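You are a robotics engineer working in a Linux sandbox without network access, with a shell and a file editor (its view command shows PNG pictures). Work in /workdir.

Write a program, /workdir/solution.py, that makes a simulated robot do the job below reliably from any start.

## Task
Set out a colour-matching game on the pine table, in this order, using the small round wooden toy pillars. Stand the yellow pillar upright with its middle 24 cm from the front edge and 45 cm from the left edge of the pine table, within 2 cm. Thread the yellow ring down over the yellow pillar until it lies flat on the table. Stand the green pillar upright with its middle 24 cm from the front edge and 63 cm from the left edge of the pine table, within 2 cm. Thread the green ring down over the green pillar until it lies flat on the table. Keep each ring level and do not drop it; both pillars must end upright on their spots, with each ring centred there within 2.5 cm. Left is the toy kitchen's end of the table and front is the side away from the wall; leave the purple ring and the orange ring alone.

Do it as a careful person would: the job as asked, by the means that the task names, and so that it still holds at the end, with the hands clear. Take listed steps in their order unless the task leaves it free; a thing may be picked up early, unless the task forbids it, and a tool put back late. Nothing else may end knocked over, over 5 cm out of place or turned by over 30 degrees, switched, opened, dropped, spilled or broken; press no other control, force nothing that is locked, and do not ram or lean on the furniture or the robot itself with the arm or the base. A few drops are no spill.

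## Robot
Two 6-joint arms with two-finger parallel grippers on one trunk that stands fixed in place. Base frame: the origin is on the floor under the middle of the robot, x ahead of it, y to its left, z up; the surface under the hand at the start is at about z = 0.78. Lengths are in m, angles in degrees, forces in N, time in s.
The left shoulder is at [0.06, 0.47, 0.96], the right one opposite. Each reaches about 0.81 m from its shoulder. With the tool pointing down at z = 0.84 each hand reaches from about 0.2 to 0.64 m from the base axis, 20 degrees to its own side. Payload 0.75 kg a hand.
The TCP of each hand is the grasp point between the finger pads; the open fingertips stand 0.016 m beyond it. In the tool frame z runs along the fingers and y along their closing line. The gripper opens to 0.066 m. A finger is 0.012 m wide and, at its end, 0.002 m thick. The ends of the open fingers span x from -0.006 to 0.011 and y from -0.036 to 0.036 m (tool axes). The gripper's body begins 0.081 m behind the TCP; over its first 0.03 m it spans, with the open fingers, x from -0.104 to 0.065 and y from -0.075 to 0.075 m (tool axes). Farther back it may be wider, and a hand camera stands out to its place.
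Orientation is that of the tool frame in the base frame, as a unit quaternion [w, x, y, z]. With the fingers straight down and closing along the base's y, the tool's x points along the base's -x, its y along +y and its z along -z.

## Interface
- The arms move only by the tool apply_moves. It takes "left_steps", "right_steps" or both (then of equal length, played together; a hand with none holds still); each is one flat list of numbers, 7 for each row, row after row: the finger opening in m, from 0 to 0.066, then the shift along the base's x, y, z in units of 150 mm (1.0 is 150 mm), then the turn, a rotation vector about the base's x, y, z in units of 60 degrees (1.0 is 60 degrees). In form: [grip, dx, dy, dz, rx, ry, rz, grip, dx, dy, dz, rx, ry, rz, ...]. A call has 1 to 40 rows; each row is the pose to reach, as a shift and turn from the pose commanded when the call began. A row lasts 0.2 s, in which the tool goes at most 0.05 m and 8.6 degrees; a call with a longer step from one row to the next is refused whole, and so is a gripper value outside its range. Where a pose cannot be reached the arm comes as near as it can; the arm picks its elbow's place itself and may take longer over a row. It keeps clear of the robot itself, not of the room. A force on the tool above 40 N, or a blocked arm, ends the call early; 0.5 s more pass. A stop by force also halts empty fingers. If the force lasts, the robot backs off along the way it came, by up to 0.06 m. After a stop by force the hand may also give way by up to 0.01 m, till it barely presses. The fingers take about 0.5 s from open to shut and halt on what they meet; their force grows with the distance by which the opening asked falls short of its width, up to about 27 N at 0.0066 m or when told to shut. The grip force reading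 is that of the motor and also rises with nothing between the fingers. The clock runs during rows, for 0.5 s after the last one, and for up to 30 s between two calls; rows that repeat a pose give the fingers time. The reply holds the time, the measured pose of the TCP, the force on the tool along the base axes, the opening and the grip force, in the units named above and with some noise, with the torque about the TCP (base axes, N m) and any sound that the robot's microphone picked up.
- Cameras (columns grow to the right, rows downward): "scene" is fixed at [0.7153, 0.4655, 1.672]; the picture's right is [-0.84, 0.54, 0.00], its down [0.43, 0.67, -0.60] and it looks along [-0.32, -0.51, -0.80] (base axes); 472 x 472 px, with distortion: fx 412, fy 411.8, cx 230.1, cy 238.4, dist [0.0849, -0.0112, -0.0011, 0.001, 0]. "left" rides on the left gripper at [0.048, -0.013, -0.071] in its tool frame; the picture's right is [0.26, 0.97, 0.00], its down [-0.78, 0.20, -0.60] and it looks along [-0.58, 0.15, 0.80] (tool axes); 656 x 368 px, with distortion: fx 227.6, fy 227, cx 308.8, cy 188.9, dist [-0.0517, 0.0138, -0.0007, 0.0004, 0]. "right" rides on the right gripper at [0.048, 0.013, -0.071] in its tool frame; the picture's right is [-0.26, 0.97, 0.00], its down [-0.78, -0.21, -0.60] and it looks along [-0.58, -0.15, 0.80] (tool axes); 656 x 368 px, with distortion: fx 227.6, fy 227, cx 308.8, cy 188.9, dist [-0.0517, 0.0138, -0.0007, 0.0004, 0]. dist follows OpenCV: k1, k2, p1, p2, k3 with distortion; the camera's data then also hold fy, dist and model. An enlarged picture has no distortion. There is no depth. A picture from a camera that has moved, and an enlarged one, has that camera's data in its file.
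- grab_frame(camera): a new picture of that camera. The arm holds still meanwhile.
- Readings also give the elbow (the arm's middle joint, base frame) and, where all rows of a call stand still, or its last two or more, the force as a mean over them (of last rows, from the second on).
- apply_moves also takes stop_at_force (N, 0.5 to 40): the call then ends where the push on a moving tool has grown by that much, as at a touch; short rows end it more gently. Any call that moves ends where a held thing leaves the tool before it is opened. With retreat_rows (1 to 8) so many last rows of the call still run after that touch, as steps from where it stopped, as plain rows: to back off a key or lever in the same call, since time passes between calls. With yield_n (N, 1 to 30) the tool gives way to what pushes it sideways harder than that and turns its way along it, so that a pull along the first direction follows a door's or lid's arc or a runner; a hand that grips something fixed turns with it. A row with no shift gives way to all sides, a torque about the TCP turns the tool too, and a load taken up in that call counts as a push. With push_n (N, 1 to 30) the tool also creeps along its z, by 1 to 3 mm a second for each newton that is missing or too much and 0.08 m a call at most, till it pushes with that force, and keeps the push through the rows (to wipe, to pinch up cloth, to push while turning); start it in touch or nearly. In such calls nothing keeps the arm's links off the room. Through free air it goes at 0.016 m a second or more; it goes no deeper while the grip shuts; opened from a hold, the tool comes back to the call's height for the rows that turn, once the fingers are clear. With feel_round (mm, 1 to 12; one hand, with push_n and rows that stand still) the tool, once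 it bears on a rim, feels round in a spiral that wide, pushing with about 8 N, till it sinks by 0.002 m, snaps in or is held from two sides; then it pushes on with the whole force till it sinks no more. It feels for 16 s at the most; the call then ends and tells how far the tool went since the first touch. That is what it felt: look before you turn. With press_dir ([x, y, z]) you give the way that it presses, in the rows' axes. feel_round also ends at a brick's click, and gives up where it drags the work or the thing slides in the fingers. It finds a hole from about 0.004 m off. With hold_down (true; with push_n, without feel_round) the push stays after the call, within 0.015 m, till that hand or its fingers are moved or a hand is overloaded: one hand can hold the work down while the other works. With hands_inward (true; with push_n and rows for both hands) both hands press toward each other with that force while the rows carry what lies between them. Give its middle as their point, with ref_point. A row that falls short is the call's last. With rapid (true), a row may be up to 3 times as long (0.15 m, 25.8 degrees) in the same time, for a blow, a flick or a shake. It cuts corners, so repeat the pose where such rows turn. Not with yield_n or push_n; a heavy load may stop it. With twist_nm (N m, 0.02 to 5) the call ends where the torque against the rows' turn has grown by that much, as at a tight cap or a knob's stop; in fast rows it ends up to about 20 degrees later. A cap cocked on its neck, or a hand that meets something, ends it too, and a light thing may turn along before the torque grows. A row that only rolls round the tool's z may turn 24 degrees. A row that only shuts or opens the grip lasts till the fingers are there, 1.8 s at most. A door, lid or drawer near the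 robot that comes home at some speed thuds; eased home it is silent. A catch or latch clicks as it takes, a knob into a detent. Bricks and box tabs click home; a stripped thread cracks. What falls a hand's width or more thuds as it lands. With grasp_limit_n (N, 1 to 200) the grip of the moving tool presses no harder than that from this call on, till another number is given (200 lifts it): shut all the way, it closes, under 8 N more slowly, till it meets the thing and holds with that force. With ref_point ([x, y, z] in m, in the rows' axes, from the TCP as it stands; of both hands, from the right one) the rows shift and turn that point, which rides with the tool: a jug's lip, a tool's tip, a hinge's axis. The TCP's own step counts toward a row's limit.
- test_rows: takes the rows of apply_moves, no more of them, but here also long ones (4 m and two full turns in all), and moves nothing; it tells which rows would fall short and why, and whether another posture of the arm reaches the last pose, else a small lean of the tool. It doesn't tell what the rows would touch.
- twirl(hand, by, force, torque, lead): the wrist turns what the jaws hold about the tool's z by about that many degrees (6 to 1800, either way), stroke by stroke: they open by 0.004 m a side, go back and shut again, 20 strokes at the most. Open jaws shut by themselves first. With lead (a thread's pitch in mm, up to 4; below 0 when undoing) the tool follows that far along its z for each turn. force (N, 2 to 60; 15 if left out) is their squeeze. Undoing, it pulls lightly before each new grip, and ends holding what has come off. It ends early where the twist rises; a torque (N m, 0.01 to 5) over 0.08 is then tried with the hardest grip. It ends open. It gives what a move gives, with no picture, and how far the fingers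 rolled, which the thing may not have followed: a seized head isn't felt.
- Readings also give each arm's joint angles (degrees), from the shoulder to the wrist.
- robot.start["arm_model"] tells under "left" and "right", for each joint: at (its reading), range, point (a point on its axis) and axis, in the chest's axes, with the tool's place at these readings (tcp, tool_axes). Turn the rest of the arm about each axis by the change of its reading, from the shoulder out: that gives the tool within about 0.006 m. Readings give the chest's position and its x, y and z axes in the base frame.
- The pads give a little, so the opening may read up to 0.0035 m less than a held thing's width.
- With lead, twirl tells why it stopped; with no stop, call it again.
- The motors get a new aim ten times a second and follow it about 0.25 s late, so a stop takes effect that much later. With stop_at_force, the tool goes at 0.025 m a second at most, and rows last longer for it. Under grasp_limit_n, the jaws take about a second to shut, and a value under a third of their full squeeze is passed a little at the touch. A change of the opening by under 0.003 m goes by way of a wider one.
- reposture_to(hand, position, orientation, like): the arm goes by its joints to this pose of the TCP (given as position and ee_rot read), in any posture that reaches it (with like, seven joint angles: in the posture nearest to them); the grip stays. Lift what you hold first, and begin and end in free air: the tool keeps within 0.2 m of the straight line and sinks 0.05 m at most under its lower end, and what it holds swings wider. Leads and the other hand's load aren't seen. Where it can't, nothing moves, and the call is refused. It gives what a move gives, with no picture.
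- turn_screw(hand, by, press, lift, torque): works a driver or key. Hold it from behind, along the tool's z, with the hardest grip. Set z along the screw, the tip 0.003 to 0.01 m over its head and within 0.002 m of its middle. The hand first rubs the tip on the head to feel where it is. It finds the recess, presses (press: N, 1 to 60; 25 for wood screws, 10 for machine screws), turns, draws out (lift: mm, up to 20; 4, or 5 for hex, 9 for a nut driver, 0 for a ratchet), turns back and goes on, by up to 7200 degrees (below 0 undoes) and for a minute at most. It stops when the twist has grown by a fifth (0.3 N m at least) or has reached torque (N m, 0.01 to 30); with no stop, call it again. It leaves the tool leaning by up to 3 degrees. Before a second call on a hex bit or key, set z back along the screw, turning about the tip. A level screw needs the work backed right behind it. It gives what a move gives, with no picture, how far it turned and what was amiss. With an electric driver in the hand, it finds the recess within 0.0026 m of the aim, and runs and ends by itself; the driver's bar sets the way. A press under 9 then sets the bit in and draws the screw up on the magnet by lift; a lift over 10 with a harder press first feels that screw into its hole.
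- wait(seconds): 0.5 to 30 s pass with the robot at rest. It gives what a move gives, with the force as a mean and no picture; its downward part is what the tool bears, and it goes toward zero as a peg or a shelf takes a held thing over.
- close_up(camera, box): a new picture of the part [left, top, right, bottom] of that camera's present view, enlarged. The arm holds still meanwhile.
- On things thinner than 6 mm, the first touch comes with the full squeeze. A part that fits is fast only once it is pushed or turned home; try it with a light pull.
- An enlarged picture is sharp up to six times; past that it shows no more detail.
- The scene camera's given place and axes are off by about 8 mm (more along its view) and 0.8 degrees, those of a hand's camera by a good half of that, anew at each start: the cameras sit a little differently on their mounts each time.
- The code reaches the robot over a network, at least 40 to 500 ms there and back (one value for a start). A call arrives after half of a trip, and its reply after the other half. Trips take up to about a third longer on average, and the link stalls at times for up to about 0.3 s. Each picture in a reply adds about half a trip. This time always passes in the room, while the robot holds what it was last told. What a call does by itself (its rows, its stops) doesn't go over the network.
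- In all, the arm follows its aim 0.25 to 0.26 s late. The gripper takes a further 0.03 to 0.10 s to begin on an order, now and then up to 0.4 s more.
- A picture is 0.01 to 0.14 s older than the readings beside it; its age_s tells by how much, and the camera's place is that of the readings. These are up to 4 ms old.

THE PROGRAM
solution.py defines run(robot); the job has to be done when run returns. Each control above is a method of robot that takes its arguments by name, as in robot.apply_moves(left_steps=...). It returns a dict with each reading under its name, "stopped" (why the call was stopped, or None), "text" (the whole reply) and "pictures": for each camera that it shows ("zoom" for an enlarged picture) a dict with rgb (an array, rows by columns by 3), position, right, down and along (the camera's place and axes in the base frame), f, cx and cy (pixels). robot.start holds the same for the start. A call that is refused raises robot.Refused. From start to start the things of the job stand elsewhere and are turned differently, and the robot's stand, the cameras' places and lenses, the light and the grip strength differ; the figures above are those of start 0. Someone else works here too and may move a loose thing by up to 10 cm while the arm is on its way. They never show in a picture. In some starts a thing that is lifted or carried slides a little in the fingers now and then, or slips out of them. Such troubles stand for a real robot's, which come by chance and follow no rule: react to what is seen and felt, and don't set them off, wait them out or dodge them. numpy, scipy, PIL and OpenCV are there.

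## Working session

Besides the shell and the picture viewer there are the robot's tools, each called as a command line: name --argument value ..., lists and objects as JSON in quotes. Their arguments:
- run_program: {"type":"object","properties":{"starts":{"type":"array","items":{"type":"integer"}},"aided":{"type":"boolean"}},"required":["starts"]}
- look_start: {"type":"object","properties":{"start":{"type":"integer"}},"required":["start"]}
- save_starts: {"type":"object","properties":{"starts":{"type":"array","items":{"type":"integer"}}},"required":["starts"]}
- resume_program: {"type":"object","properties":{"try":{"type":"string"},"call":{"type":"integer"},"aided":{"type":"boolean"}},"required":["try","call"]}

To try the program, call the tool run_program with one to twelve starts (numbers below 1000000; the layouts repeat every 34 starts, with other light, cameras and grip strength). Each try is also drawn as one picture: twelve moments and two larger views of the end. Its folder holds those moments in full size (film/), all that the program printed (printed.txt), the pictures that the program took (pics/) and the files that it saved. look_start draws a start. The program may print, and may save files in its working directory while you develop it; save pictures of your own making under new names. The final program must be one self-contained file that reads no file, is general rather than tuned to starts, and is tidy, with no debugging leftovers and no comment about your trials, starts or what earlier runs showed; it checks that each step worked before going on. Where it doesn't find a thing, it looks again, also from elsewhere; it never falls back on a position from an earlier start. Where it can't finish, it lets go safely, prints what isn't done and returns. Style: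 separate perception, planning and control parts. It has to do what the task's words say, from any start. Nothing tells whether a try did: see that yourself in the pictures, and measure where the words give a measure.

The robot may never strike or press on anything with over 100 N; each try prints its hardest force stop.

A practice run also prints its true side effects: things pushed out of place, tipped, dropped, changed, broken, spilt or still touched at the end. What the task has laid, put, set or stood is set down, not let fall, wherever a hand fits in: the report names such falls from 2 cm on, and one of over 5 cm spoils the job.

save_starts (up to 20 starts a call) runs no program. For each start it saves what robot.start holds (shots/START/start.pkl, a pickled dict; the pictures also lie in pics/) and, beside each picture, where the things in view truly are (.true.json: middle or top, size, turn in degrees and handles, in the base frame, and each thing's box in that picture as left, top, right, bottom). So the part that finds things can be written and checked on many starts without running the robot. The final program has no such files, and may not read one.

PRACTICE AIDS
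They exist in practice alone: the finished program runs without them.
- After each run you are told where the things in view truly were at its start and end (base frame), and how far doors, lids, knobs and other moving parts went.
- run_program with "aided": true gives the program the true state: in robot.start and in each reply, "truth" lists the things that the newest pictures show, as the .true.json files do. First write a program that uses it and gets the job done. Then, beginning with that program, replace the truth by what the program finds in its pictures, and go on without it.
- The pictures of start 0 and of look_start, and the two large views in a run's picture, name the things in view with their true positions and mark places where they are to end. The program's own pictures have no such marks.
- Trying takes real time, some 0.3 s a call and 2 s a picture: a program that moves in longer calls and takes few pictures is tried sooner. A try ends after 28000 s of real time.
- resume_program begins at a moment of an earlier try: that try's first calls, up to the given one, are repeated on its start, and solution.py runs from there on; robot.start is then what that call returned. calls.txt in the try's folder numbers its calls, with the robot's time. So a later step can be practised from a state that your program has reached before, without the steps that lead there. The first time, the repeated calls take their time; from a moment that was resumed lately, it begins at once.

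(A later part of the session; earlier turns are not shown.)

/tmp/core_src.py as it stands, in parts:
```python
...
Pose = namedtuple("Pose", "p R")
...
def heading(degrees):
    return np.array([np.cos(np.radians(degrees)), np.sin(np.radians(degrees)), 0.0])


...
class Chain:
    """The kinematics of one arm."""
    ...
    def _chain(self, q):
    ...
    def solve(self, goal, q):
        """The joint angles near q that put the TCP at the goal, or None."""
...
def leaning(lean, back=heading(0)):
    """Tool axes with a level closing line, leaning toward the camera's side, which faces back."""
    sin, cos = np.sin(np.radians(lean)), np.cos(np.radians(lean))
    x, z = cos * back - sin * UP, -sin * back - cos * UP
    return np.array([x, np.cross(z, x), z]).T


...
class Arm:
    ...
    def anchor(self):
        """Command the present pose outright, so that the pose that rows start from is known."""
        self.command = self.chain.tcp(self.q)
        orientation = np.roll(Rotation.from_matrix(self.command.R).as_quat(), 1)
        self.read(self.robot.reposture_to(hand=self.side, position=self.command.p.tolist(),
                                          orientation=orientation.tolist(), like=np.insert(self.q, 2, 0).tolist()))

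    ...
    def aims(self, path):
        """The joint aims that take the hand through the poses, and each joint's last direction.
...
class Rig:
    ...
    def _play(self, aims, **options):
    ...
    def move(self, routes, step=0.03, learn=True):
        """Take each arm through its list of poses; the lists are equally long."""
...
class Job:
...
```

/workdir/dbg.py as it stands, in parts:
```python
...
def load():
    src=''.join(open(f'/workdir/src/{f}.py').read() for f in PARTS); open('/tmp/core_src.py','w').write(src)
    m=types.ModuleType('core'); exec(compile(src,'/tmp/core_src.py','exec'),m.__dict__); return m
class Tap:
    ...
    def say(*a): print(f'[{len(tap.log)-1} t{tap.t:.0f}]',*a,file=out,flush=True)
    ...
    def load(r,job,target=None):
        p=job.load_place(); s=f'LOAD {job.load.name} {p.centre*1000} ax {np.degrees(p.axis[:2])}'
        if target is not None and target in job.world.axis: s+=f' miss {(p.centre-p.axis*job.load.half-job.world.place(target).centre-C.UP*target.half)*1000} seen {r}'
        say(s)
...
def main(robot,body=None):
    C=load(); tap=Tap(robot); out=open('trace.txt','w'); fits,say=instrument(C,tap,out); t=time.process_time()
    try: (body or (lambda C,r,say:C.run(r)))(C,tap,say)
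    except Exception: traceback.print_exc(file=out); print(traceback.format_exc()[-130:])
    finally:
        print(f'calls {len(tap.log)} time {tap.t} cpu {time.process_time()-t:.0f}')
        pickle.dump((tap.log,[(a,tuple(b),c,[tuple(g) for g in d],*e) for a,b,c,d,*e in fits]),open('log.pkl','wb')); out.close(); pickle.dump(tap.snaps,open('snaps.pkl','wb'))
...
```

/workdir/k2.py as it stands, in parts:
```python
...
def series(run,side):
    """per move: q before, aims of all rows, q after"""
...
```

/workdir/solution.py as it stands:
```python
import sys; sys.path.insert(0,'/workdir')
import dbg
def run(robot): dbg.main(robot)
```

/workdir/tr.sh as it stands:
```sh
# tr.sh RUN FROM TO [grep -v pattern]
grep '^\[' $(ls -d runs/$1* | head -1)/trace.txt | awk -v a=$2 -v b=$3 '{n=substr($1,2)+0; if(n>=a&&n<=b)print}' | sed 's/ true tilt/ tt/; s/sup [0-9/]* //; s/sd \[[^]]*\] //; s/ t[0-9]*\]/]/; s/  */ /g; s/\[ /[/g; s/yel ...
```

```bash
cd /workdir && cat k2.py; grep -n '==' runs/023_start4/trace.txt runs/023_start0/trace.txt | cut -c1-100; bash tr.sh 023_start0 55 130 'see ' | head -90
```

```text
from ov import *
from scipy.spatial.transform import Rotation
np.set_printoptions(precision=2,floatmode='fixed',sign=' ')
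def series(run,side):
    """per move: q before, aims of all rows, q after"""
    log,_=get(run); st=log[0][2]; ch=C.Chain(st,side)
    def pose(r):
        w,x,y,z=r[side+'_ee_rot']; return C.Pose(np.array(r[side+'_position']),Rotation.from_quat([x,y,z,w]).as_matrix())
    def qof(r): return ch.solve(pose(r),np.array(r[side+'_joint angles'])[C.Chain.JOINTS])
    cmd=pose(st); q=qof(st); out=[]
    if run in RES:
        d=pickle.loads(pickle.load(open(glob.glob(f'runs/{RES[run][0]}*/snaps.pkl')[0],'rb'))[RES[run][1]]); cmd=C.Pose(*d['arms'][side]['command']); q=qof([e[2] for e in get(RES[run][0])[0][:RES[run][1]+1] if e[0]=="apply_moves"][-1])
    for i,(n,k,r) in enumerate(log):
        if n=='reposture_to' and k['hand']==side:
            w,x,y,z=k['orientation']; cmd=C.Pose(np.array(k['position']),Rotation.from_quat([x,y,z,w]).as_matrix()); q=qof(r)
        if n!='apply_moves': continue
        if r['stopped']: break
        q2=qof(r)
        if side+'_steps' in k:
            rows=np.reshape(k[side+'_steps'],(-1,7)); P=[C.Pose(cmd.p+row[1:4]*.15,C.turn(np.radians(row[4:]*60))@cmd.R) for row in rows]; cmd=P[-1]
            A=[];a=q
            for p in P: a=ch.solve(p,a); A.append(a)
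            out.append((i,q,np.array(A),q2,r[side+'_contact_force'],r[side+'_torque']))
        q=q2
    return ch,out
RES={'021':('020',115),'022':('020',115)}
if __name__=='__main__':
    ch,S=series(sys.argv[1],sys.argv[2])
    for i,q,A,q2,F,T in S:
        if int(sys.argv[3])<=i<=int(sys.argv[4]) and len(A)>2: print(i,len(A),'dq',q2-q,'push',A[-2]-q2,'rest',A[-1]-q2)
runs/023_start4/trace.txt:1:[2 t2] == survey
runs/023_start4/trace.txt:33:[16 t22] == take yellow pillar
runs/023_start4/trace.txt:52:[33 t52] == carry
runs/023_start4/trace.txt:57:[36 t58] == set_down
runs/023_start4/trace.txt:65:[42 t68] == release
runs/023_start4/trace.txt:71:[46 t73] == take yellow ring
runs/023_start4/trace.txt:85:[57 t92] == carry
runs/023_start4/trace.txt:90:[60 t99] == lower_onto yellow pillar
runs/023_start4/trace.txt:173:[104 t163] == release
runs/023_start4/trace.txt:180:[108 t168] == take green pillar
runs/023_start4/trace.txt:189:[116 t185] == carry
runs/023_start4/trace.txt:194:[119 t191] == set_down
runs/023_start4/trace.txt:202:[125 t202] == release
runs/023_start4/trace.txt:208:[129 t207] == take green ring
runs/023_start4/trace.txt:226:[144 t232] == carry
runs/023_start4/trace.txt:231:[147 t238] == set_down
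runs/023_start4/trace.txt:238:[152 t246] == release
runs/023_start4/trace.txt:244:[156 t251] == take green ring
runs/023_start4/trace.txt:276:[180 t287] == lower_onto green pillar
runs/023_start0/trace.txt:1:[2 t2] == survey
runs/023_start0/trace.txt:31:[13 t16] == take yellow pillar
runs/023_start0/trace.txt:47:[26 t34] == carry
runs/023_start0/trace.txt:52:[29 t39] == set_down
runs/023_start0/trace.txt:58:[33 t44] == release
runs/023_start0/trace.txt:64:[37 t48] == take yellow ring
runs/023_start0/trace.txt:75:[46 t60] == carry
runs/023_start0/trace.txt:80:[49 t64] == lower_onto yellow pillar
[55] MISS ypillar
[55] LOAD yring [491.3 112.5 858.4] ax [-0. -0.2] miss [0.2 0.4 5.4] seen False
[56] move l [480.9 120.6 849.9] e [-0.3 -1. -0.2] r 0.3 w 64.4 F [12 -11 1]
[57] LOAD yring [491.3 110.4 857.4] ax [-0.3 0.3] miss [0.4 -2. 4.4] seen True
[58] move l [480.8 120.8 852.9] e [0.2 -0.1 -1.4] r 0.1 w 64.4 F [6 -4 -2]
[59] LOAD yring [491.1 112.3 857.5] ax [-0.1 -0. ] miss [0.2 -0.1 4.5] seen True
[60] move l [480.8 120.8 849.9] e [-0.8 -0.2 -1. ] r 0.5 w 64.4 F [2 -3 -1]
[61] LOAD yring [490.1 111.9 854.9] ax [0.1 -0.1] miss [-0.9 -0.5 1.9] seen True
[62] move l [480.9 121. 849.9] e [0.2 0. -0.1] r 0.3 w 64.4 F [0 0 -2]
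[63] LOAD yring [491.3 112.5 855.6] ax [0. -0.3] miss [0.3 0.2 2.6] seen True
[64] move l [480.9 120.9 840.9] e [1.6 -0.4 6.2] r 0.4 w 64.4 F [-12 9 -2]
[65] LOAD yring [492.5 112. 853. ] ax [-0.2 0.2] miss [1.5 -0.5 0. ] seen True
[66] move l [480.9 120.9 855.9] e [1.5 -0.6 -2.2] r 0.3 w 64.4 F [9 -9 0]
[67] MISS ypillar
[67] LOAD yring [492.5 111.8 859.8] ax [0.2 -0. ] miss [1.5 -0.6 6.8] seen False
[68] move l [480.9 120.9 852.9] e [-0.6 0.2 -1.5] r 0.2 w 64.4 F [-2 1 -1]
[69] LOAD yring [490.6 112.7 857.6] ax [0.1 0.2] miss [-0.4 0.2 4.6] seen True
[70] move l [480.8 120.9 849.9] e [0.8 1.1 -2. ] r 0.3 w 64.4 F [8 -6 -1]
[71] LOAD yring [491.6 113.3 853.9] ax [0. -0.3] miss [0.6 1. 0.9] seen True
[72] move l [480.9 121. 849.9] e [-0.7 0.8 -3. ] r 0.2 w 64.4 F [16 -14 -1]
[73] LOAD yring [490.4 113.3 852.8] ax [0.1 -0.2] miss [-0.7 1. -0.2] seen True
[74] move l [480.9 120.9 849.9] e [-0.7 -0.7 1.9] r 0.3 w 64.4 F [-10 8 -5]
[75] LOAD yring [490.3 111.5 858. ] ax [0. 0.3] miss [-0.6 -1. 5. ] seen True
[76] move l [480.8 120.9 849.9] e [0.2 -0.5 1.9] r 0.1 w 64.4 F [5 -3 -2]
[77] LOAD yring [491.1 112.1 857.9] ax [-0.1 -0. ] miss [0.1 -0.3 4.9] seen True
[78] move l [480.9 120.9 840.9] e [0.5 -1. 5.8] r 0.5 w 64.4 F [8 -6 3]
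[79] LOAD yring [491.3 111.3 852.6] ax [-0.4 0.2] miss [0.3 -1.2 -0.4] seen True
[80] move l [480.9 120.9 855.9] e [-1.7 -0.3 -3.1] r 0.1 w 64.4 F [-4 3 -4]
[81] LOAD yring [489.4 112.5 858.9] ax [0. 0.] miss [-1.7 0.1 5.9] seen True
[82] move l [480.9 120.8 852.9] e [-0.2 -1.2 -2.3] r 0.3 w 64.4 F [11 -9 0]
[83] LOAD yring [490.9 111.2 856.7] ax [0.3 -0.1] miss [-0.3 -1.1 3.7] seen True
[84] move l [480.9 120.8 849.9] e [-0.4 -0.7 0. ] r 0.2 w 64.4 F [3 -4 -3]
[85] LOAD yring [490.7 111.6 856.1] ax [-0. 0.2] miss [-0.3 -0.8 3.1] seen True
[86] move l [480.9 120.8 849.9] e [1.1 1.7 0.3] r 0.3 w 64.4 F [-2 3 -3]
[87] LOAD yring [492.2 113.9 856.3] ax [0. -0.3] miss [1.2 1.6 3.3] seen True
[88] move l [480.9 120.9 852.9] e [-0.3 -0.3 0.2] r 0.4 w 64.4 F [7 -6 -1]
[89] LOAD yring [490.6 112. 859.1] ax [0.1 0.1] miss [-0.5 -0.3 6.1] seen True
[90] move l [481. 120.9 849.9] e [0.3 0.5 0.5] r 0.1 w 64.4 F [-2 2 -2]
[91] LOAD yring [491.3 112.8 856.6] ax [-0.1 -0.1] miss [0.3 0.4 3.6] seen True
[92] move l [481. 121. 840.9] e [-0.1 -0.8 -0.3] r 0.1 w 64.4 F [11 -9 0]
[93] put ypillar
[93] LOAD yring [491.3 111.5 844.7] ax [-0.1 0.2] miss [1.7 -1.2 -8.3] seen True
[94] move l [479.5 121.2 855.9] e [-0.9 0.8 -0.6] r 0.2 w 64.4 F [-6 6 -4]
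[95] MISS ypillar
[95] LOAD yring [488.7 113.4 861.3] ax [0.1 -0.2] miss [-1. 0.9 8.3] seen False
[96] move l [479.5 121.2 852.9] e [0.2 -1. 2.2] r 0.3 w 64.4 F [7 -4 1]
[97] MISS ypillar
[97] LOAD yring [489.9 111.7 861.2] ax [-0.2 0.2] miss [0.3 -1. 8.2] seen False
[98] move l [479.5 121.2 849.9] e [-0.2 -1. -0.8] r 0.2 w 64.4 F [12 -11 0]
[99] LOAD yring [489.4 111.4 855.4] ax [0.1 0.3] miss [-0.4 -1.3 2.4] seen True
[99] SETBACK the yring would not go over its pillar
```

```bash
cd /workdir && python k2.py 023_start0 left 50 99 | sed 's/  */ /g'
```

```text
50 9 dq [ 0.13 -5.42 -2.84 -0.84 7.90 0.58] push [ 0.12 -2.99 -0.37 0.01 0.17 0.15] rest [ 0.04 -1.94 0.03 0.06 0.08 0.03]
52 9 dq [ 2.07 11.92 -21.87 -0.01 9.87 2.33] push [ 0.16 -0.19 -0.82 -0.02 0.05 0.00] rest [ 0.07 -1.32 -0.45 -0.02 -0.08 -0.12]
54 5 dq [ 0.12 0.79 -0.32 -0.35 -0.37 0.21] push [ 0.12 -0.37 -0.69 0.16 -0.27 -0.07] rest [ 0.02 -1.57 -0.26 0.21 -0.15 -0.17]
56 4 dq [-0.00 0.02 0.51 0.40 -0.89 -0.16] push [ 0.04 -0.28 -0.06 -0.02 0.11 -0.15] rest [ 0.04 -1.46 -0.48 -0.07 0.24 -0.06]
58 4 dq [-0.09 0.02 -0.12 -0.12 0.50 -0.04] push [-0.09 -2.78 -0.91 0.11 0.46 -0.25] rest [-0.00 -1.59 -0.52 0.11 0.38 -0.17]
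60 4 dq [-0.00 0.17 0.17 0.22 -0.14 -0.55] push [ 0.01 -0.42 -0.15 -0.06 0.18 0.25] rest [ 0.01 -1.62 -0.56 -0.11 0.30 0.34]
62 4 dq [-0.03 0.09 -0.35 -0.24 0.33 0.06] push [-0.14 -3.00 -0.19 0.06 -0.03 0.01] rest [-0.04 -1.80 -0.19 0.11 -0.03 0.06]
64 6 dq [-0.13 0.04 0.47 0.23 -1.04 -0.13] push [-0.06 -0.13 0.36 0.12 -0.36 0.02] rest [ 0.04 -1.36 -0.04 0.07 -0.24 0.09]
66 4 dq [-0.04 -0.01 -1.41 0.16 1.96 -0.01] push [ 0.21 -3.43 0.17 -0.10 -0.29 0.23] rest [ 0.12 -2.15 0.64 -0.10 -0.49 0.16]
68 4 dq [ 0.05 -0.50 1.39 0.06 -1.14 -0.02] push [ 0.26 -3.26 0.31 -0.22 -0.10 0.40] rest [ 0.15 -1.88 -0.03 -0.17 0.04 0.32]
70 4 dq [ 0.01 0.53 -0.25 -0.43 -0.03 0.04] push [ 0.30 -0.79 -0.09 0.05 -0.18 0.45] rest [ 0.19 -2.17 0.19 0.13 -0.10 0.35]
72 4 dq [ 0.06 -0.17 0.50 0.11 -0.37 0.11] push [ 0.11 -3.53 0.04 0.24 0.27 0.04] rest [ 0.11 -2.19 -0.23 0.19 0.27 0.16]
74 5 dq [ 0.00 -0.39 -0.26 0.38 0.29 0.01] push [ 0.17 -3.23 -0.48 -0.04 0.05 0.02] rest [ 0.17 -1.88 -0.28 -0.11 -0.03 0.16]
76 4 dq [ 0.03 0.15 -0.29 -0.36 0.24 0.16] push [ 0.14 -0.54 -0.28 -0.02 -0.15 0.24] rest [ 0.14 -1.85 -0.05 0.03 -0.24 0.09]
78 7 dq [ 0.08 0.17 0.75 -0.15 -1.36 0.23] push [-0.07 -0.01 0.21 0.26 -0.42 -0.31] rest [ 0.05 -1.33 0.01 0.21 -0.36 -0.17]
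80 4 dq [-0.03 -0.56 -0.30 0.25 1.26 -0.07] push [-0.15 -2.84 -1.00 0.13 0.49 -0.38] rest [-0.01 -1.43 -0.78 0.05 0.41 -0.19]
82 4 dq [-0.02 0.75 -0.94 0.07 0.41 -0.02] push [-0.21 -0.52 -0.47 0.01 0.20 -0.42] rest [-0.06 -1.92 -0.14 0.01 0.01 -0.22]
84 4 dq [-0.02 -0.30 0.74 0.03 -0.79 -0.21] push [-0.24 -3.05 -0.09 -0.11 0.05 0.01] rest [-0.07 -1.73 -0.36 -0.05 0.21 0.01]
86 4 dq [-0.20 0.15 -0.36 -0.26 0.54 -0.21] push [-0.08 -0.52 -0.33 0.06 -0.06 0.00] rest [ 0.09 -1.84 -0.07 0.15 -0.21 0.00]
88 5 dq [ 0.14 -0.33 0.05 0.31 0.07 -0.32] push [ 0.20 -3.09 0.07 0.01 -0.02 0.42] rest [ 0.06 -1.79 -0.15 -0.05 -0.11 0.21]
90 5 dq [-0.03 0.16 0.22 -0.26 -0.42 0.04] push [ 0.08 -0.42 0.04 0.09 -0.20 0.05] rest [ 0.08 -1.72 -0.18 0.14 -0.11 0.05]
92 7 dq [ 0.02 0.73 0.65 0.26 -1.45 -0.02] push [ 0.03 -0.48 0.07 0.03 -0.09 -0.20] rest [ 0.03 -1.79 -0.14 -0.02 0.00 0.07]
94 5 dq [ 0.07 -1.53 -0.60 -0.17 2.52 0.13] push [ 0.18 -3.01 -0.61 0.06 0.02 0.25] rest [ 0.02 -1.71 -0.39 0.11 -0.06 -0.02]
96 4 dq [ 0.04 0.06 -0.02 0.08 -0.55 0.10] push [ 0.02 -0.27 0.04 0.14 -0.14 -0.40] rest [ 0.02 -1.56 -0.21 0.09 -0.07 -0.14]
98 5 dq [-0.04 0.49 0.31 0.21 -0.60 -0.25] push [-0.11 -0.41 0.06 -0.13 0.00 -0.18] rest [ 0.04 -1.72 -0.21 -0.13 0.08 0.11]
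```

```bash
cd /workdir && cat > k7.py <<'E'
from k2 import *
for run,side,a,b in (('023_start0','left',50,99),('023_start4','left',60,104),('023_start4','right',180,260),('023_start4','left',180,260)):
    ch,S=series(run,side); X=[];Y=[];D=[]
    for i,q,A,q2,F,T in S:
        if a<=i<=b and len(A)>2:
            p,ax,pt=ch._chain(q2); tau=np.cross(ax,p.p-pt)@np.array(F)+ax@np.array(T)
            X.append(A[-1]-q2); Y.append(tau); D.append(np.sign(A[-2]-A[-1]))
    X,Y,D=map(np.array,(X,Y,D)); print(run,side,len(X))
    for j in range(6):
        M=np.c_[np.radians(X[:,j]),np.ones(len(X))]; w=np.linalg.lstsq(M,Y[:,j],rcond=None)[0]
        print(j,'K %.0f c %.2f  sd tau %.3f resid %.3f  sd x %.2f corr %.2f'%(*w,Y[:,j].std(),(Y[:,j]-M@w).std(),X[:,j].std(),np.corrcoef(X[:,j],Y[:,j])[0,1]))
    if run=='023_start0':
        for x,y,d in zip(X,Y,D): print(x,y,d.astype(int))
E
python k7.py; python - <<'E'
import pickle
log,_=pickle.load(open('/workdir/runs/023_start0/log.pkl','rb'))
print(log[56][2]['text']); print(log[56][1])
E
```

```text
023_start0 left 25
0 K -50 c 0.07  sd tau 0.359 resid 0.355  sd x 0.07 corr -0.16
1 K 61 c 2.33  sd tau 1.582 resid 1.561  sd x 0.24 corr 0.16
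2 K -171 c -1.13  sd tau 3.063 resid 2.954  sd x 0.27 corr -0.26
3 K -22 c -0.00  sd tau 0.114 resid 0.106  sd x 0.11 corr -0.37
4 K -83 c -0.67  sd tau 1.789 resid 1.761  sd x 0.22 corr -0.18
5 K 4 c -0.01  sd tau 0.022 resid 0.018  sd x 0.16 corr 0.57
[ 0.04 -1.94  0.03  0.06  0.08  0.03] [ 0.08  0.29 -2.05  0.17 -1.68  0.02] [ 1 -1 -1 -1  1  1]
[ 0.07 -1.32 -0.45 -0.02 -0.08 -0.12] [ 0.38  2.06  3.34 -0.04  1.69 -0.03] [ 1  1 -1  1  1  1]
[ 0.02 -1.57 -0.26  0.21 -0.15 -0.17] [-0.38  3.02  4.35 -0.16  2.13  0.00] [ 1  1 -1 -1 -1  1]
[ 0.04 -1.46 -0.48 -0.07  0.24 -0.06] [ 0.24 -1.63 -4.57  0.10 -2.90 -0.02] [ 1  1  1  1 -1 -1]
[-0.00 -1.59 -0.52  0.11  0.38 -0.17] [-0.52  0.15 -1.55 -0.09 -1.38 -0.00] [-1 -1 -1  1  1 -1]
[ 0.01 -1.62 -0.56 -0.11  0.30  0.34] [ 0.73  0.33 -0.53  0.17 -0.57  0.00] [ 1  1  1  1 -1 -1]
[-0.04 -1.80 -0.19  0.11 -0.03  0.06] [ 0.37  1.15  0.64  0.03 -0.00  0.00] [-1 -1  1 -1 -1 -1]
[ 0.04 -1.36 -0.04  0.07 -0.24  0.09] [ 0.65  2.26  4.57  0.23  2.67  0.02] [-1  1  1  1 -1 -1]
[ 0.12 -2.15  0.64 -0.10 -0.49  0.16] [ 0.45 -0.69 -3.13  0.12 -2.17  0.02] [ 1 -1 -1 -1  1  1]
[ 0.15 -1.88 -0.03 -0.17  0.04  0.32] [ 0.14  0.78  1.05 -0.02  0.58  0.03] [ 1 -1  1 -1 -1  1]
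[ 0.19 -2.17  0.19  0.13 -0.10  0.35] [-0.29 -0.32 -2.36  0.03 -1.83 -0.00] [ 1  1 -1 -1 -1  1]
[ 0.11 -2.19 -0.23  0.19  0.27  0.16] [ 0.04 -1.19 -5.37  0.03 -3.76 -0.00] [ 1 -1  1  1 -1 -1]
[ 0.17 -1.88 -0.28 -0.11 -0.03  0.16] [ 0.10  3.51  4.82 -0.19  2.32 -0.01] [ 1 -1 -1  1  1 -1]
[ 0.14 -1.85 -0.05  0.03 -0.24  0.09] [-0.48  0.45 -1.09 -0.07 -1.12  0.03] [ 1  1 -1 -1  1  1]
[ 0.05 -1.33  0.01  0.21 -0.36 -0.17] [ 0.04 -2.76 -3.86 -0.14 -2.00 -0.05] [-1  1  1  1 -1 -1]
[-0.01 -1.43 -0.78  0.05  0.41 -0.19] [ 0.29  2.29  2.50 -0.08  1.00 -0.05] [-1 -1 -1  1  1 -1]
[-0.06 -1.92 -0.14  0.01  0.01 -0.22] [-0.06 -0.81 -3.56 -0.00 -2.51 -0.00] [-1  1 -1  1  1 -1]
[-0.07 -1.73 -0.36 -0.05  0.21  0.01] [ 0.26  0.87 -0.74  0.02 -1.12 -0.01] [-1 -1  1 -1 -1 -1]
[ 0.09 -1.84 -0.07  0.15 -0.21  0.00] [-0.52  1.62  1.64 -0.20  0.57 -0.01] [-1  1 -1 -1  1 -1]
[ 0.06 -1.79 -0.15 -0.05 -0.11  0.21] [ 0.01 -0.21 -2.12 -0.03 -1.61 -0.00] [ 1 -1  1  1  1  1]
[ 0.08 -1.72 -0.18  0.14 -0.11  0.05] [-0.16  1.39  1.43 -0.09  0.51 -0.01] [-1  1  1 -1 -1 -1]
[ 0.03 -1.79 -0.14 -0.02  0.00  0.07] [-0.13 -1.32 -3.84 -0.04 -2.41 -0.00] [-1  1  1  1 -1 -1]
[ 0.02 -1.71 -0.39  0.11 -0.06 -0.02] [-0.01  2.78  3.40 -0.11  1.43  0.00] [ 1 -1 -1 -1  1  1]
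[ 0.02 -1.56 -0.21  0.09 -0.07 -0.14] [-0.69 -1.00 -2.38 -0.13 -1.37 -0.04] [-1  1  1  1 -1 -1]
[ 0.04 -1.72 -0.21 -0.13  0.08  0.11] [ 0.17 -1.09 -4.20  0.08 -2.85  0.03] [-1  1  1  1 -1 -1]
023_start4 left 25
0 K -69 c 0.07  sd tau 0.358 resid 0.345  sd x 0.08 corr -0.27
1 K -120 c -2.77  sd tau 2.323 resid 2.281  sd x 0.21 corr -0.19
2 K 38 c 0.31  sd tau 3.728 resid 3.724  sd x 0.26 corr 0.05
3 K 17 c -0.05  sd tau 0.112 resid 0.108  sd x 0.10 corr 0.27
4 K -252 c -0.56  sd tau 2.180 resid 1.948  sd x 0.22 corr -0.45
5 K 2 c -0.02  sd tau 0.034 resid 0.033  sd x 0.19 corr 0.22
023_start4 right 25
0 K -110 c -1.66  sd tau 0.912 resid 0.825  sd x 0.20 corr -0.43
1 K -183 c -4.39  sd tau 1.330 resid 1.019  sd x 0.27 corr -0.64
2 K 103 c 0.96  sd tau 2.273 resid 2.243  sd x 0.20 corr 0.16
3 K -57 c -0.16  sd tau 0.459 resid 0.437  sd x 0.14 corr -0.31
4 K -77 c -0.42  sd tau 1.165 resid 1.145  sd x 0.16 corr -0.18
5 K -10 c 0.07  sd tau 0.066 resid 0.053  sd x 0.22 corr -0.58
023_start4 left 25
0 K -170 c 0.05  sd tau 0.408 resid 0.334  sd x 0.08 corr -0.57
1 K 8 c 2.63  sd tau 2.275 resid 2.274  sd x 0.32 corr 0.02
2 K -5 c 3.44  sd tau 3.742 resid 3.742  sd x 0.53 corr -0.01
3 K -16 c -0.23  sd tau 0.130 resid 0.126  sd x 0.11 corr -0.23
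4 K -69 c 1.47  sd tau 2.393 resid 2.337  sd x 0.43 corr -0.21
5 K -8 c 0.07  sd tau 0.066 resid 0.061  sd x 0.21 corr -0.41
time_s: 73.2
left_position: [0.4708, 0.1139, 0.868]
left_ee_rot: [0.038, 0.369, 0.928, -0.035]
left_contact_force: [12.1, -11.0, 0.9]
left_torque: [0.28, 0.24, -0.03]
left_width: 0.0644
left_grasp_force: 25.7
left_joint angles: [40.0, 39.8, 0.0, 66.8, 2.6, 68.1, -4.3]
left_elbow: [0.242, 0.3171, 1.152]
right_position: [0.2944, -0.4011, 1.0163]
right_ee_rot: [-0.014, 0.011, 1.0, -0.003]
right_contact_force: [2.5, 0.6, -0.3]
right_torque: [0.05, 0.0, 0.01]
right_width: 0.0659
right_grasp_force: 0.1
right_joint angles: [16.2, -19.9, 0.0, 118.7, 0.1, 82.8, 17.5]
right_elbow: [0.016, -0.483, 1.2621]
left joints allow a turn about the tool's z of: [170.0, -180.0]
chest position: [-0.0, -0.0001, 0.9601]
chest axes: [[1.0, 0.0, 0.0], [0.0, 1.0, 0.0], [0.0, 0.0, 1.0]]
{'left_steps': [0.0, -0.018511070374985415, 0.010107373215574497, -0.10666146265045029, 0.012966589280253682, 0.019080253751537768, -0.0013425448319405726, 0.0, -0.018511070374985415, 0.010107373215574497, -0.10666146265045029, 0.012966589280253682, 0.019080253751537768, -0.0013425448319405726, 0.0, -0.018511070374985415, 0.010107373215574497, -0.10666146265045029, 0.012966589280253682, 0.019080253751537768, -0.0013425448319405726, 0.0, -0.0011606284355939838, -0.00314291027951182, -0.01708051537110548, -0.002230580708422446, 5.485801513666825e-05, -0.00019333592812292727]}
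```

```bash
cd /workdir && cat > e3.py <<'E'
import sys; sys.path.insert(0,'/workdir')
import dbg, numpy as np
def body(C,tap,say):
    np.set_printoptions(precision=2,floatmode='fixed',sign=' ')
    job=C.Job(tap); a=job.arms['left']; a.anchor()
    job.rig.move({a:[C.Pose(np.array([.48,.12,.90]),C.leaning(7,C.heading(140)))]})
    aim=a.chain.solve(a.command,a.q); q0=a.q.copy(); aim0=aim.copy()
    def go(tag,aims):
        job.rig._play({a:aims}); say(tag,'aim',aims[-1]-aim0,'q',a.q-q0,'J',np.array(tap.last['left_joint angles'])[C.Chain.JOINTS]-q0,'F',np.array(tap.last['left_contact_force']).round().astype(int))
    for i in range(4): go('still',[aim]*2)
    for j,st,n in ((0,.1,8),(0,-.1,8),(2,.2,8),(2,-.2,8),(1,.3,8),(1,-.3,12),(5,.15,5),(4,.15,5),(4,-.15,5)):
        for i in range(n):
            aim=aim+np.eye(6)[j]*st; go(f'j{j}',[aim])
def run(robot): dbg.main(robot,body)
E
cp e3.py solution.py
```

```text
(no output)
```

run_program --starts '[0]' --aided true

```text
start 0: the program ran to its end; ended at 60 s after 73 calls; force stops 0; side effects: none; picture: runs/024_start0/film.png
truly, at the start (base frame, m): toy pillar middle [0.379, 0.08, 0.81], turned 107.0 degrees; pine table top [0.47, -0.245, 0.78], turned -90.0 degrees; stacking ring middle [0.391, 0.235, 0.793], turned 44.0 degrees; toy pillar middle [0.396, 0.027, 0.81], turned -36.0 degrees; stacking ring middle [0.368, -0.092, 0.793], turned 45.0 degrees; letter block X middle [0.486, -0.35, 0.799], turned -90.0 degrees; letter block V middle [0.555, -0.333, 0.799], turned -90.0 degrees; letter block W middle [0.386, -0.43, 0.799], turned -90.0 degrees; board book middle [0.646, -0.3, 0.788], turned -90.0 degrees; letter block Y middle [0.506, -0.43, 0.799], turned -90.0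 degrees
truly, at the end (base frame, m): toy pillar middle [0.379, 0.08, 0.81], turned 107.0 degrees; pine table top [0.47, -0.245, 0.78], turned -90.0 degrees; stacking ring middle [0.391, 0.235, 0.793], turned 44.0 degrees; toy pillar middle [0.396, 0.027, 0.81], turned -36.0 degrees; stacking ring middle [0.368, -0.092, 0.793], turned 45.0 degrees; letter block A middle [0.779, 0.014, 0.803], turned -87.0 degrees; letter block E middle [0.779, -0.047, 0.803], turned -95.0 degrees; toy van middle [0.741, 0.341, 0.802], turned -110.0 degrees; letter block X middle [0.486, -0.35, 0.799], turned -90.0 degrees; letter block B middle [0.837, 0.013, 0.803], turned -87.0 degrees; letter block I middle [0.779, -0.105, 0.803], turned -92.0 degrees; letter block V middle [0.555, -0.333, 0.799], turned -90.0 degrees; letter block F middle [0.837, -0.044, 0.803], turned -83.0 degrees; toy car middle [0.679, 0.46, 0.802], turned -60.0 degrees; letter block W middle [0.386, -0.43, 0.799], turned -90.0 degrees; letter block M middle [0.779, -0.159, 0.803], turned -90.0 degrees
calls 74 time 60.2 cpu 0
```

```bash
cd /workdir && sed 's/  */ /g; s/\[[0-9]* t[0-9]*\] //; s/ J \[[^]]*\]//' runs/024_start0/trace.txt
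```

```text
move l [ 480.00 120.00 900.00] e [-1.78 1.97 -5.30] r 0.8 w 65.9 F [-14 12 -5]
still aim [ 0.00 0.00 0.00 0.00 0.00 0.00] q [ 0.00 0.02 -0.09 -0.00 0.07 0.00] F [-12 10 -4]
still aim [ 0.00 0.00 0.00 0.00 0.00 0.00] q [-0.00 0.06 -0.20 0.00 0.14 -0.00] F [-12 10 -4]
still aim [ 0.00 0.00 0.00 0.00 0.00 0.00] q [-0.07 0.09 -0.35 0.12 0.22 -0.13] F [-11 9 -3]
still aim [ 0.00 0.00 0.00 0.00 0.00 0.00] q [-0.06 0.11 -0.43 0.12 0.27 -0.13] F [-10 9 -3]
j0 aim [ 0.10 0.00 0.00 0.00 0.00 0.00] q [-0.06 0.12 -0.47 0.12 0.30 -0.12] F [-4 3 -2]
j0 aim [ 0.20 0.00 0.00 0.00 0.00 0.00] q [-0.00 0.07 -0.49 0.11 0.38 -0.07] F [-15 13 -5]
j0 aim [ 0.30 0.00 0.00 0.00 0.00 0.00] q [ 0.20 0.05 -0.43 -0.11 -0.20 0.07] F [ 5 -4 2]
j0 aim [ 0.40 0.00 0.00 0.00 0.00 0.00] q [ 0.26 0.10 -0.53 -0.10 -0.15 -0.01] F [ 5 -4 2]
j0 aim [ 0.50 0.00 0.00 0.00 0.00 0.00] q [ 0.45 0.13 -0.51 -0.12 -0.20 0.08] F [ 6 -4 3]
j0 aim [ 0.60 0.00 0.00 0.00 0.00 0.00] q [ 0.50 0.12 -0.49 -0.13 -0.22 0.13] F [ 8 -4 3]
j0 aim [ 0.70 0.00 0.00 0.00 0.00 0.00] q [ 0.69 0.08 -0.39 -0.15 -0.27 0.32] F [ 3 -1 0]
j0 aim [ 0.80 0.00 0.00 0.00 0.00 0.00] q [ 0.69 0.08 -0.47 0.13 -0.17 -0.00] F [ 7 -6 2]
j0 aim [ 0.70 0.00 0.00 0.00 0.00 0.00] q [ 0.65 0.06 -0.42 0.14 -0.20 -0.15] F [ 6 -5 2]
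j0 aim [ 0.60 0.00 0.00 0.00 0.00 0.00] q [ 0.66 0.05 -0.37 0.14 -0.23 -0.14] F [ 6 -6 3]
j0 aim [ 0.50 0.00 0.00 0.00 0.00 0.00] q [ 0.65 0.04 -0.33 0.14 -0.26 -0.15] F [-1 0 -1]
j0 aim [ 0.40 0.00 0.00 0.00 0.00 0.00] q [ 0.63 0.08 -0.40 0.03 -0.20 -0.03] F [ 0 -2 0]
j0 aim [ 0.30 0.00 0.00 0.00 0.00 0.00] q [ 0.58 -0.00 -0.24 -0.02 -0.38 0.08] F [-1 1 0]
j0 aim [ 0.20 0.00 0.00 0.00 0.00 0.00] q [ 0.57 0.03 -0.25 -0.14 -0.35 0.20] F [-1 1 0]
j0 aim [ 0.10 0.00 0.00 0.00 0.00 0.00] q [ 0.42 0.16 -0.52 -0.08 -0.12 0.15] F [ 4 -4 1]
j0 aim [ 0.00 0.00 0.00 0.00 0.00 0.00] q [ 0.27 0.15 -0.49 -0.19 -0.10 0.17] F [ 0 -1 0]
j2 aim [ 0.00 0.00 0.20 0.00 0.00 0.00] q [ 0.28 0.08 -0.30 -0.23 -0.33 0.19] F [ 10 -10 4]
j2 aim [ 0.00 0.00 0.40 0.00 0.00 0.00] q [ 0.22 0.17 -0.42 -0.10 0.03 0.10] F [ 7 -6 3]
j2 aim [ 0.00 0.00 0.60 0.00 0.00 0.00] q [ 0.25 0.13 -0.03 -0.17 -0.17 0.15] F [10 -9 5]
j2 aim [ 0.00 0.00 0.80 0.00 0.00 0.00] q [ 0.23 0.14 -0.02 -0.13 -0.09 0.11] F [ 3 -4 1]
j2 aim [ 0.00 0.00 1.00 0.00 0.00 0.00] q [ 0.24 0.09 0.13 -0.13 -0.19 0.13] F [ 9 -7 4]
j2 aim [ 0.00 0.00 1.20 0.00 0.00 0.00] q [ 0.24 0.14 0.29 -0.16 -0.15 0.13] F [ 8 -8 4]
j2 aim [ 0.00 0.00 1.40 0.00 0.00 0.00] q [ 0.19 0.19 0.65 -0.11 -0.08 0.07] F [10 -9 4]
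j2 aim [ 0.00 0.00 1.60 0.00 0.00 0.00] q [ 0.20 0.11 0.82 -0.11 -0.17 0.08] F [ 2 -3 1]
j2 aim [ 0.00 0.00 1.40 0.00 0.00 0.00] q [ 0.21 0.03 0.99 -0.13 -0.00 -0.01] F [-6 4 -2]
j2 aim [ 0.00 0.00 1.20 0.00 0.00 0.00] q [ 0.11 0.11 0.85 0.03 0.13 -0.15] F [-9 8 -3]
j2 aim [ 0.00 0.00 1.00 0.00 0.00 0.00] q [ 0.08 0.10 0.63 -0.06 0.13 -0.05] F [-1 2 0]
j2 aim [ 0.00 0.00 0.80 0.00 0.00 0.00] q [ 0.11 0.17 0.41 -0.10 0.18 -0.01] F [-14 11 -4]
j2 aim [ 0.00 0.00 0.60 0.00 0.00 0.00] q [ 0.08 0.03 0.23 -0.02 0.35 -0.06] F [-15 12 -4]
j2 aim [ 0.00 0.00 0.40 0.00 0.00 0.00] q [ 0.07 0.07 0.15 0.16 0.22 -0.11] F [-4 2 0]
j2 aim [ 0.00 0.00 0.20 0.00 0.00 0.00] q [ 0.09 0.18 -0.40 -0.03 0.47 -0.04] F [-14 12 -5]
j2 aim [ 0.00 0.00 -0.00 0.00 0.00 0.00] q [ 0.08 0.07 -0.45 -0.00 0.38 -0.06] F [-15 12 -5]
j1 aim [ 0.00 0.30 -0.00 0.00 0.00 0.00] q [ 0.10 0.19 -0.70 -0.04 0.40 -0.04] F [-2 2 2]
j1 aim [ 0.00 0.60 -0.00 0.00 0.00 0.00] q [ 0.10 0.12 -0.52 -0.02 -0.32 -0.04] F [ 5 -5 5]
j1 aim [ 0.00 0.90 -0.00 0.00 0.00 0.00] q [ 0.09 0.13 -0.49 0.02 -0.26 -0.06] F [ 1 -1 5]
j1 aim [ 0.00 1.20 -0.00 0.00 0.00 0.00] q [ 0.14 0.58 -0.53 -0.12 -0.02 0.02] F [-11 10 -1]
j1 aim [ 0.00 1.50 -0.00 0.00 0.00 0.00] q [ 0.10 0.72 -0.64 -0.08 0.07 -0.03] F [-3 3 3]
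j1 aim [ 0.00 1.80 -0.00 0.00 0.00 0.00] q [ 0.11 0.95 -0.49 -0.04 -0.20 -0.03] F [-2 2 4]
j1 aim [ 0.00 2.10 -0.00 0.00 0.00 0.00] q [ 0.08 1.70 -0.62 -0.00 0.26 -0.14] F [-20 15 -3]
j1 aim [ 0.00 2.40 -0.00 0.00 0.00 0.00] q [ 0.10 2.03 -0.82 -0.08 0.29 -0.09] F [-9 7 2]
j1 aim [ 0.00 2.10 -0.00 0.00 0.00 0.00] q [ 0.09 2.01 -0.80 -0.08 0.27 -0.10] F [-14 12 -2]
j1 aim [ 0.00 1.80 -0.00 0.00 0.00 0.00] q [ 0.04 1.96 -0.70 0.00 0.08 -0.22] F [ 5 -5 3]
j1 aim [ 0.00 1.50 -0.00 0.00 0.00 0.00] q [ 0.06 1.99 -0.73 -0.07 0.23 -0.18] F [-6 5 -2]
j1 aim [ 0.00 1.20 -0.00 0.00 0.00 0.00] q [ 0.08 2.03 -0.82 0.04 0.24 -0.15] F [ 13 -10 1]
j1 aim [ 0.00 0.90 -0.00 0.00 0.00 0.00] q [ 0.08 1.97 -0.73 -0.15 0.03 -0.13] F [ 14 -11 1]
j1 aim [ 0.00 0.60 -0.00 0.00 0.00 0.00] q [ 0.06 1.95 -0.71 -0.04 -0.01 -0.18] F [ 8 -6 -3]
j1 aim [ 0.00 0.30 -0.00 0.00 0.00 0.00] q [ 0.08 1.85 -0.58 -0.08 0.22 -0.01] F [ 2 -3 -6]
j1 aim [ 0.00 0.00 -0.00 0.00 0.00 0.00] q [ 0.03 1.90 -0.74 0.08 0.40 -0.20] F [ 3 -3 -6]
j1 aim [ 0.00 -0.30 -0.00 0.00 0.00 0.00] q [ 0.04 1.89 -0.83 0.04 0.39 -0.19] F [ 7 -7 -6]
j1 aim [ 0.00 -0.60 -0.00 0.00 0.00 0.00] q [ 0.01 1.33 -0.77 0.10 0.02 -0.27] F [ 20 -16 -1]
j1 aim [ 0.00 -0.90 -0.00 0.00 0.00 0.00] q [ 0.01 1.20 -0.75 0.10 0.12 -0.27] F [ 7 -7 -6]
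j1 aim [ 0.00 -1.20 -0.00 0.00 0.00 0.00] q [ 0.03 0.73 -0.79 0.05 0.17 -0.13] F [ 14 -13 -3]
j5 aim [ 0.00 -1.20 -0.00 0.00 0.00 0.15] q [ 0.03 0.69 -0.76 0.05 0.18 -0.13] F [ 6 -6 -5]
j5 aim [ 0.00 -1.20 -0.00 0.00 0.00 0.30] q [ 0.04 0.62 -0.72 0.03 0.20 0.14] F [ 7 -6 -6]
j5 aim [ 0.00 -1.20 -0.00 0.00 0.00 0.45] q [ 0.03 0.62 -0.78 0.03 0.26 0.13] F [ 7 -6 -5]
j5 aim [ 0.00 -1.20 -0.00 0.00 0.00 0.60] q [ 0.04 0.51 -0.62 -0.02 0.10 0.26] F [ 7 -5 -6]
j5 aim [ 0.00 -1.20 -0.00 0.00 0.00 0.75] q [-0.01 0.55 -0.75 0.12 0.26 0.54] F [ 12 -10 -3]
j4 aim [ 0.00 -1.20 -0.00 0.00 0.15 0.75] q [-0.00 0.56 -0.80 0.12 0.31 0.55] F [11 -9 -3]
j4 aim [ 0.00 -1.20 -0.00 0.00 0.30 0.75] q [ 0.01 0.48 -0.62 0.08 0.09 0.58] F [ 20 -17 1]
j4 aim [ 0.00 -1.20 -0.00 0.00 0.45 0.75] q [ 0.02 0.48 -0.64 0.16 0.34 0.57] F [ 6 -6 -5]
j4 aim [ 0.00 -1.20 -0.00 0.00 0.60 0.75] q [ 0.01 0.47 -0.67 0.16 0.37 0.55] F [ 14 -11 -3]
j4 aim [ 0.00 -1.20 -0.00 0.00 0.75 0.75] q [-0.01 0.45 -0.69 0.02 0.71 0.60] F [ 7 -6 -3]
j4 aim [ 0.00 -1.20 -0.00 0.00 0.60 0.75] q [-0.00 0.42 -0.70 0.02 0.75 0.61] F [ 2 -1 -6]
j4 aim [ 0.00 -1.20 -0.00 0.00 0.45 0.75] q [-0.01 0.46 -0.81 0.02 0.82 0.60] F [ 4 -4 -6]
j4 aim [ 0.00 -1.20 -0.00 0.00 0.30 0.75] q [ 0.01 0.39 -0.74 -0.02 0.71 0.63] F [ 4 -4 -5]
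j4 aim [ 0.00 -1.20 -0.00 0.00 0.15 0.75] q [ 0.04 0.37 -0.78 -0.03 0.77 0.66] F [ 2 -2 -5]
j4 aim [ 0.00 -1.20 -0.00 0.00 0.00 0.75] q [ 0.05 0.31 -0.54 -0.05 -0.14 0.64] F [ 21 -17 0]
```

```bash
cd /workdir && sed 's/  */ /g; s/\[[0-9]* t[0-9]*\] //; s/aim \[[^]]*\]//' runs/024_start0/trace.txt | head -24; python - <<'E'
import pickle
log,_=pickle.load(open('/workdir/runs/024_start0/log.pkl','rb'))
for i in range(2,20): r=log[i][2]; print(r['time_s'],r['left_position'],r['left_ee_rot'],r['left_joint angles'],r['left_elbow'],r['left_torque'])
E
```

```text
move l [ 480.00 120.00 900.00] e [-1.78 1.97 -5.30] r 0.8 w 65.9 F [-14 12 -5]
still  q [ 0.00 0.02 -0.09 -0.00 0.07 0.00] J [-0.04 0.06 -0.30 0.02 0.24 -0.05] F [-12 10 -4]
still  q [-0.00 0.06 -0.20 0.00 0.14 -0.00] J [-0.04 0.06 -0.30 0.02 0.24 -0.05] F [-12 10 -4]
still  q [-0.07 0.09 -0.35 0.12 0.22 -0.13] J [-0.04 0.06 -0.40 0.02 0.24 -0.05] F [-11 9 -3]
still  q [-0.06 0.11 -0.43 0.12 0.27 -0.13] J [-0.04 0.06 -0.40 0.02 0.24 -0.05] F [-10 9 -3]
j0  q [-0.06 0.12 -0.47 0.12 0.30 -0.12] J [-0.04 0.06 -0.40 0.02 0.24 -0.05] F [-4 3 -2]
j0  q [-0.00 0.07 -0.49 0.11 0.38 -0.07] J [-0.04 0.06 -0.60 0.02 0.34 0.05] F [-15 13 -5]
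j0  q [ 0.20 0.05 -0.43 -0.11 -0.20 0.07] J [ 0.16 0.16 -0.60 -0.08 -0.06 0.05] F [ 5 -4 2]
j0  q [ 0.26 0.10 -0.53 -0.10 -0.15 -0.01] J [ 0.26 0.16 -0.60 -0.08 -0.16 0.05] F [ 5 -4 2]
j0  q [ 0.45 0.13 -0.51 -0.12 -0.20 0.08] J [ 0.46 0.06 -0.50 -0.08 -0.16 0.05] F [ 6 -4 3]
j0  q [ 0.50 0.12 -0.49 -0.13 -0.22 0.13] J [ 0.46 0.16 -0.50 -0.08 -0.16 0.15] F [ 8 -4 3]
j0  q [ 0.69 0.08 -0.39 -0.15 -0.27 0.32] J [ 0.66 0.06 -0.50 -0.18 -0.16 0.35] F [ 3 -1 0]
j0  q [ 0.69 0.08 -0.47 0.13 -0.17 -0.00] J [ 0.66 0.06 -0.50 0.12 -0.16 -0.05] F [ 7 -6 2]
j0  q [ 0.65 0.06 -0.42 0.14 -0.20 -0.15] J [ 0.66 0.06 -0.50 0.02 -0.16 -0.05] F [ 6 -5 2]
j0  q [ 0.66 0.05 -0.37 0.14 -0.23 -0.14] J [ 0.66 0.06 -0.50 0.02 -0.16 -0.05] F [ 6 -6 3]
j0  q [ 0.65 0.04 -0.33 0.14 -0.26 -0.15] J [ 0.66 0.06 -0.40 0.02 -0.16 -0.05] F [-1 0 -1]
j0  q [ 0.63 0.08 -0.40 0.03 -0.20 -0.03] J [ 0.66 0.06 -0.40 0.02 -0.16 -0.05] F [ 0 -2 0]
j0  q [ 0.58 -0.00 -0.24 -0.02 -0.38 0.08] J [ 0.56 0.06 -0.40 -0.08 -0.16 0.15] F [-1 1 0]
j0  q [ 0.57 0.03 -0.25 -0.14 -0.35 0.20] J [ 0.56 0.06 -0.40 -0.08 -0.16 0.15] F [-1 1 0]
j0  q [ 0.42 0.16 -0.52 -0.08 -0.12 0.15] J [ 0.46 0.06 -0.40 -0.08 -0.16 0.15] F [ 4 -4 1]
j0  q [ 0.27 0.15 -0.49 -0.19 -0.10 0.17] J [ 0.26 0.06 -0.40 -0.08 -0.16 0.05] F [ 0 -1 0]
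j2  q [ 0.28 0.08 -0.30 -0.23 -0.33 0.19] J [ 0.26 0.06 -0.30 -0.08 -0.26 0.05] F [ 10 -10 4]
j2  q [ 0.22 0.17 -0.42 -0.10 0.03 0.10] J [ 0.26 0.06 -0.30 -0.18 -0.06 0.05] F [ 7 -6 3]
j2  q [ 0.25 0.13 -0.03 -0.17 -0.17 0.15] J [ 0.26 0.16 -0.00 -0.18 -0.16 0.05] F [10 -9 5]
3.9 [0.4769, 0.1231, 0.9106] [0.051, 0.341, 0.939, -0.019] [39.7, 36.5, 0.0, 64.3, 0.2, 73.1, -0.3] [0.234, 0.3251, 1.1661] [-0.27, -0.22, -0.02]
4.8 [0.477, 0.123, 0.9109] [0.051, 0.341, 0.939, -0.019] [39.7, 36.5, 0.0, 64.2, 0.1, 73.1, -0.3] [0.234, 0.3251, 1.1661] [-0.3, -0.17, -0.02]
5.8 [0.4772, 0.1229, 0.9111] [0.051, 0.341, 0.939, -0.019] [39.7, 36.5, 0.0, 64.2, 0.1, 73.1, -0.3] [0.234, 0.3251, 1.1661] [-0.28, -0.19, -0.02]
6.8 [0.4776, 0.1228, 0.9116] [0.051, 0.341, 0.938, -0.02] [39.7, 36.5, 0.0, 64.1, 0.1, 73.1, -0.3] [0.234, 0.3251, 1.1661] [-0.23, -0.17, 0.0]
7.8 [0.4777, 0.1227, 0.9118] [0.051, 0.341, 0.938, -0.02] [39.7, 36.5, 0.0, 64.1, 0.1, 73.1, -0.3] [0.234, 0.3251, 1.1661] [-0.27, -0.15, 0.02]
8.6 [0.4777, 0.1226, 0.9119] [0.051, 0.341, 0.938, -0.02] [39.7, 36.5, 0.0, 64.1, 0.1, 73.1, -0.3] [0.234, 0.3251, 1.1661] [-0.14, -0.04, 0.0]
9.3 [0.4773, 0.1223, 0.9125] [0.051, 0.341, 0.938, -0.02] [39.7, 36.5, 0.0, 63.9, 0.1, 73.2, -0.2] [0.234, 0.3251, 1.1661] [-0.27, -0.23, -0.02]
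10.1 [0.4779, 0.1203, 0.9126] [0.056, 0.342, 0.938, -0.02] [39.9, 36.6, 0.0, 63.9, 0.0, 72.8, -0.2] [0.234, 0.3251, 1.1661] [0.14, 0.33, 0.03]
10.9 [0.4777, 0.1197, 0.9127] [0.056, 0.343, 0.937, -0.02] [40.0, 36.6, 0.0, 63.9, 0.0, 72.7, -0.2] [0.2339, 0.3239, 1.166] [0.11, 0.26, 0.02]
11.7 [0.4766, 0.1183, 0.9123] [0.056, 0.344, 0.937, -0.02] [40.2, 36.5, 0.0, 64.0, 0.0, 72.7, -0.2] [0.2332, 0.3238, 1.1662] [0.1, 0.26, -0.03]
12.4 [0.4763, 0.118, 0.9122] [0.056, 0.344, 0.937, -0.02] [40.2, 36.6, 0.0, 64.0, 0.0, 72.7, -0.1] [0.2332, 0.3238, 1.1662] [0.11, 0.28, -0.02]
13.2 [0.475, 0.1168, 0.9121] [0.056, 0.344, 0.937, -0.02] [40.4, 36.5, 0.0, 64.0, -0.1, 72.7, 0.1] [0.2319, 0.3231, 1.166] [-0.04, 0.03, 0.0]
14.0 [0.4744, 0.1161, 0.9125] [0.055, 0.346, 0.936, -0.022] [40.4, 36.5, 0.0, 64.0, 0.2, 72.7, -0.3] [0.2319, 0.3231, 1.166] [0.25, 0.13, -0.02]
14.8 [0.4745, 0.1164, 0.9124] [0.055, 0.347, 0.936, -0.022] [40.4, 36.5, 0.0, 64.0, 0.1, 72.7, -0.3] [0.2319, 0.3231, 1.166] [0.05, 0.13, 0.01]
15.5 [0.4744, 0.1164, 0.9123] [0.055, 0.347, 0.936, -0.022] [40.4, 36.5, 0.0, 64.0, 0.1, 72.7, -0.3] [0.2319, 0.3231, 1.166] [0.04, 0.2, -0.01]
16.3 [0.4744, 0.1165, 0.9122] [0.055, 0.347, 0.936, -0.022] [40.4, 36.5, 0.0, 64.1, 0.1, 72.7, -0.3] [0.2319, 0.3231, 1.166] [-0.04, 0.04, -0.02]
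17.1 [0.4748, 0.1169, 0.9121] [0.055, 0.346, 0.936, -0.021] [40.4, 36.5, 0.0, 64.1, 0.1, 72.7, -0.3] [0.2331, 0.3231, 1.1658] [-0.02, 0.03, 0.04]
17.9 [0.4752, 0.1174, 0.9121] [0.056, 0.345, 0.937, -0.021] [40.3, 36.5, 0.0, 64.1, 0.0, 72.7, -0.1] [0.2331, 0.3231, 1.1658] [-0.1, -0.01, -0.04]
```

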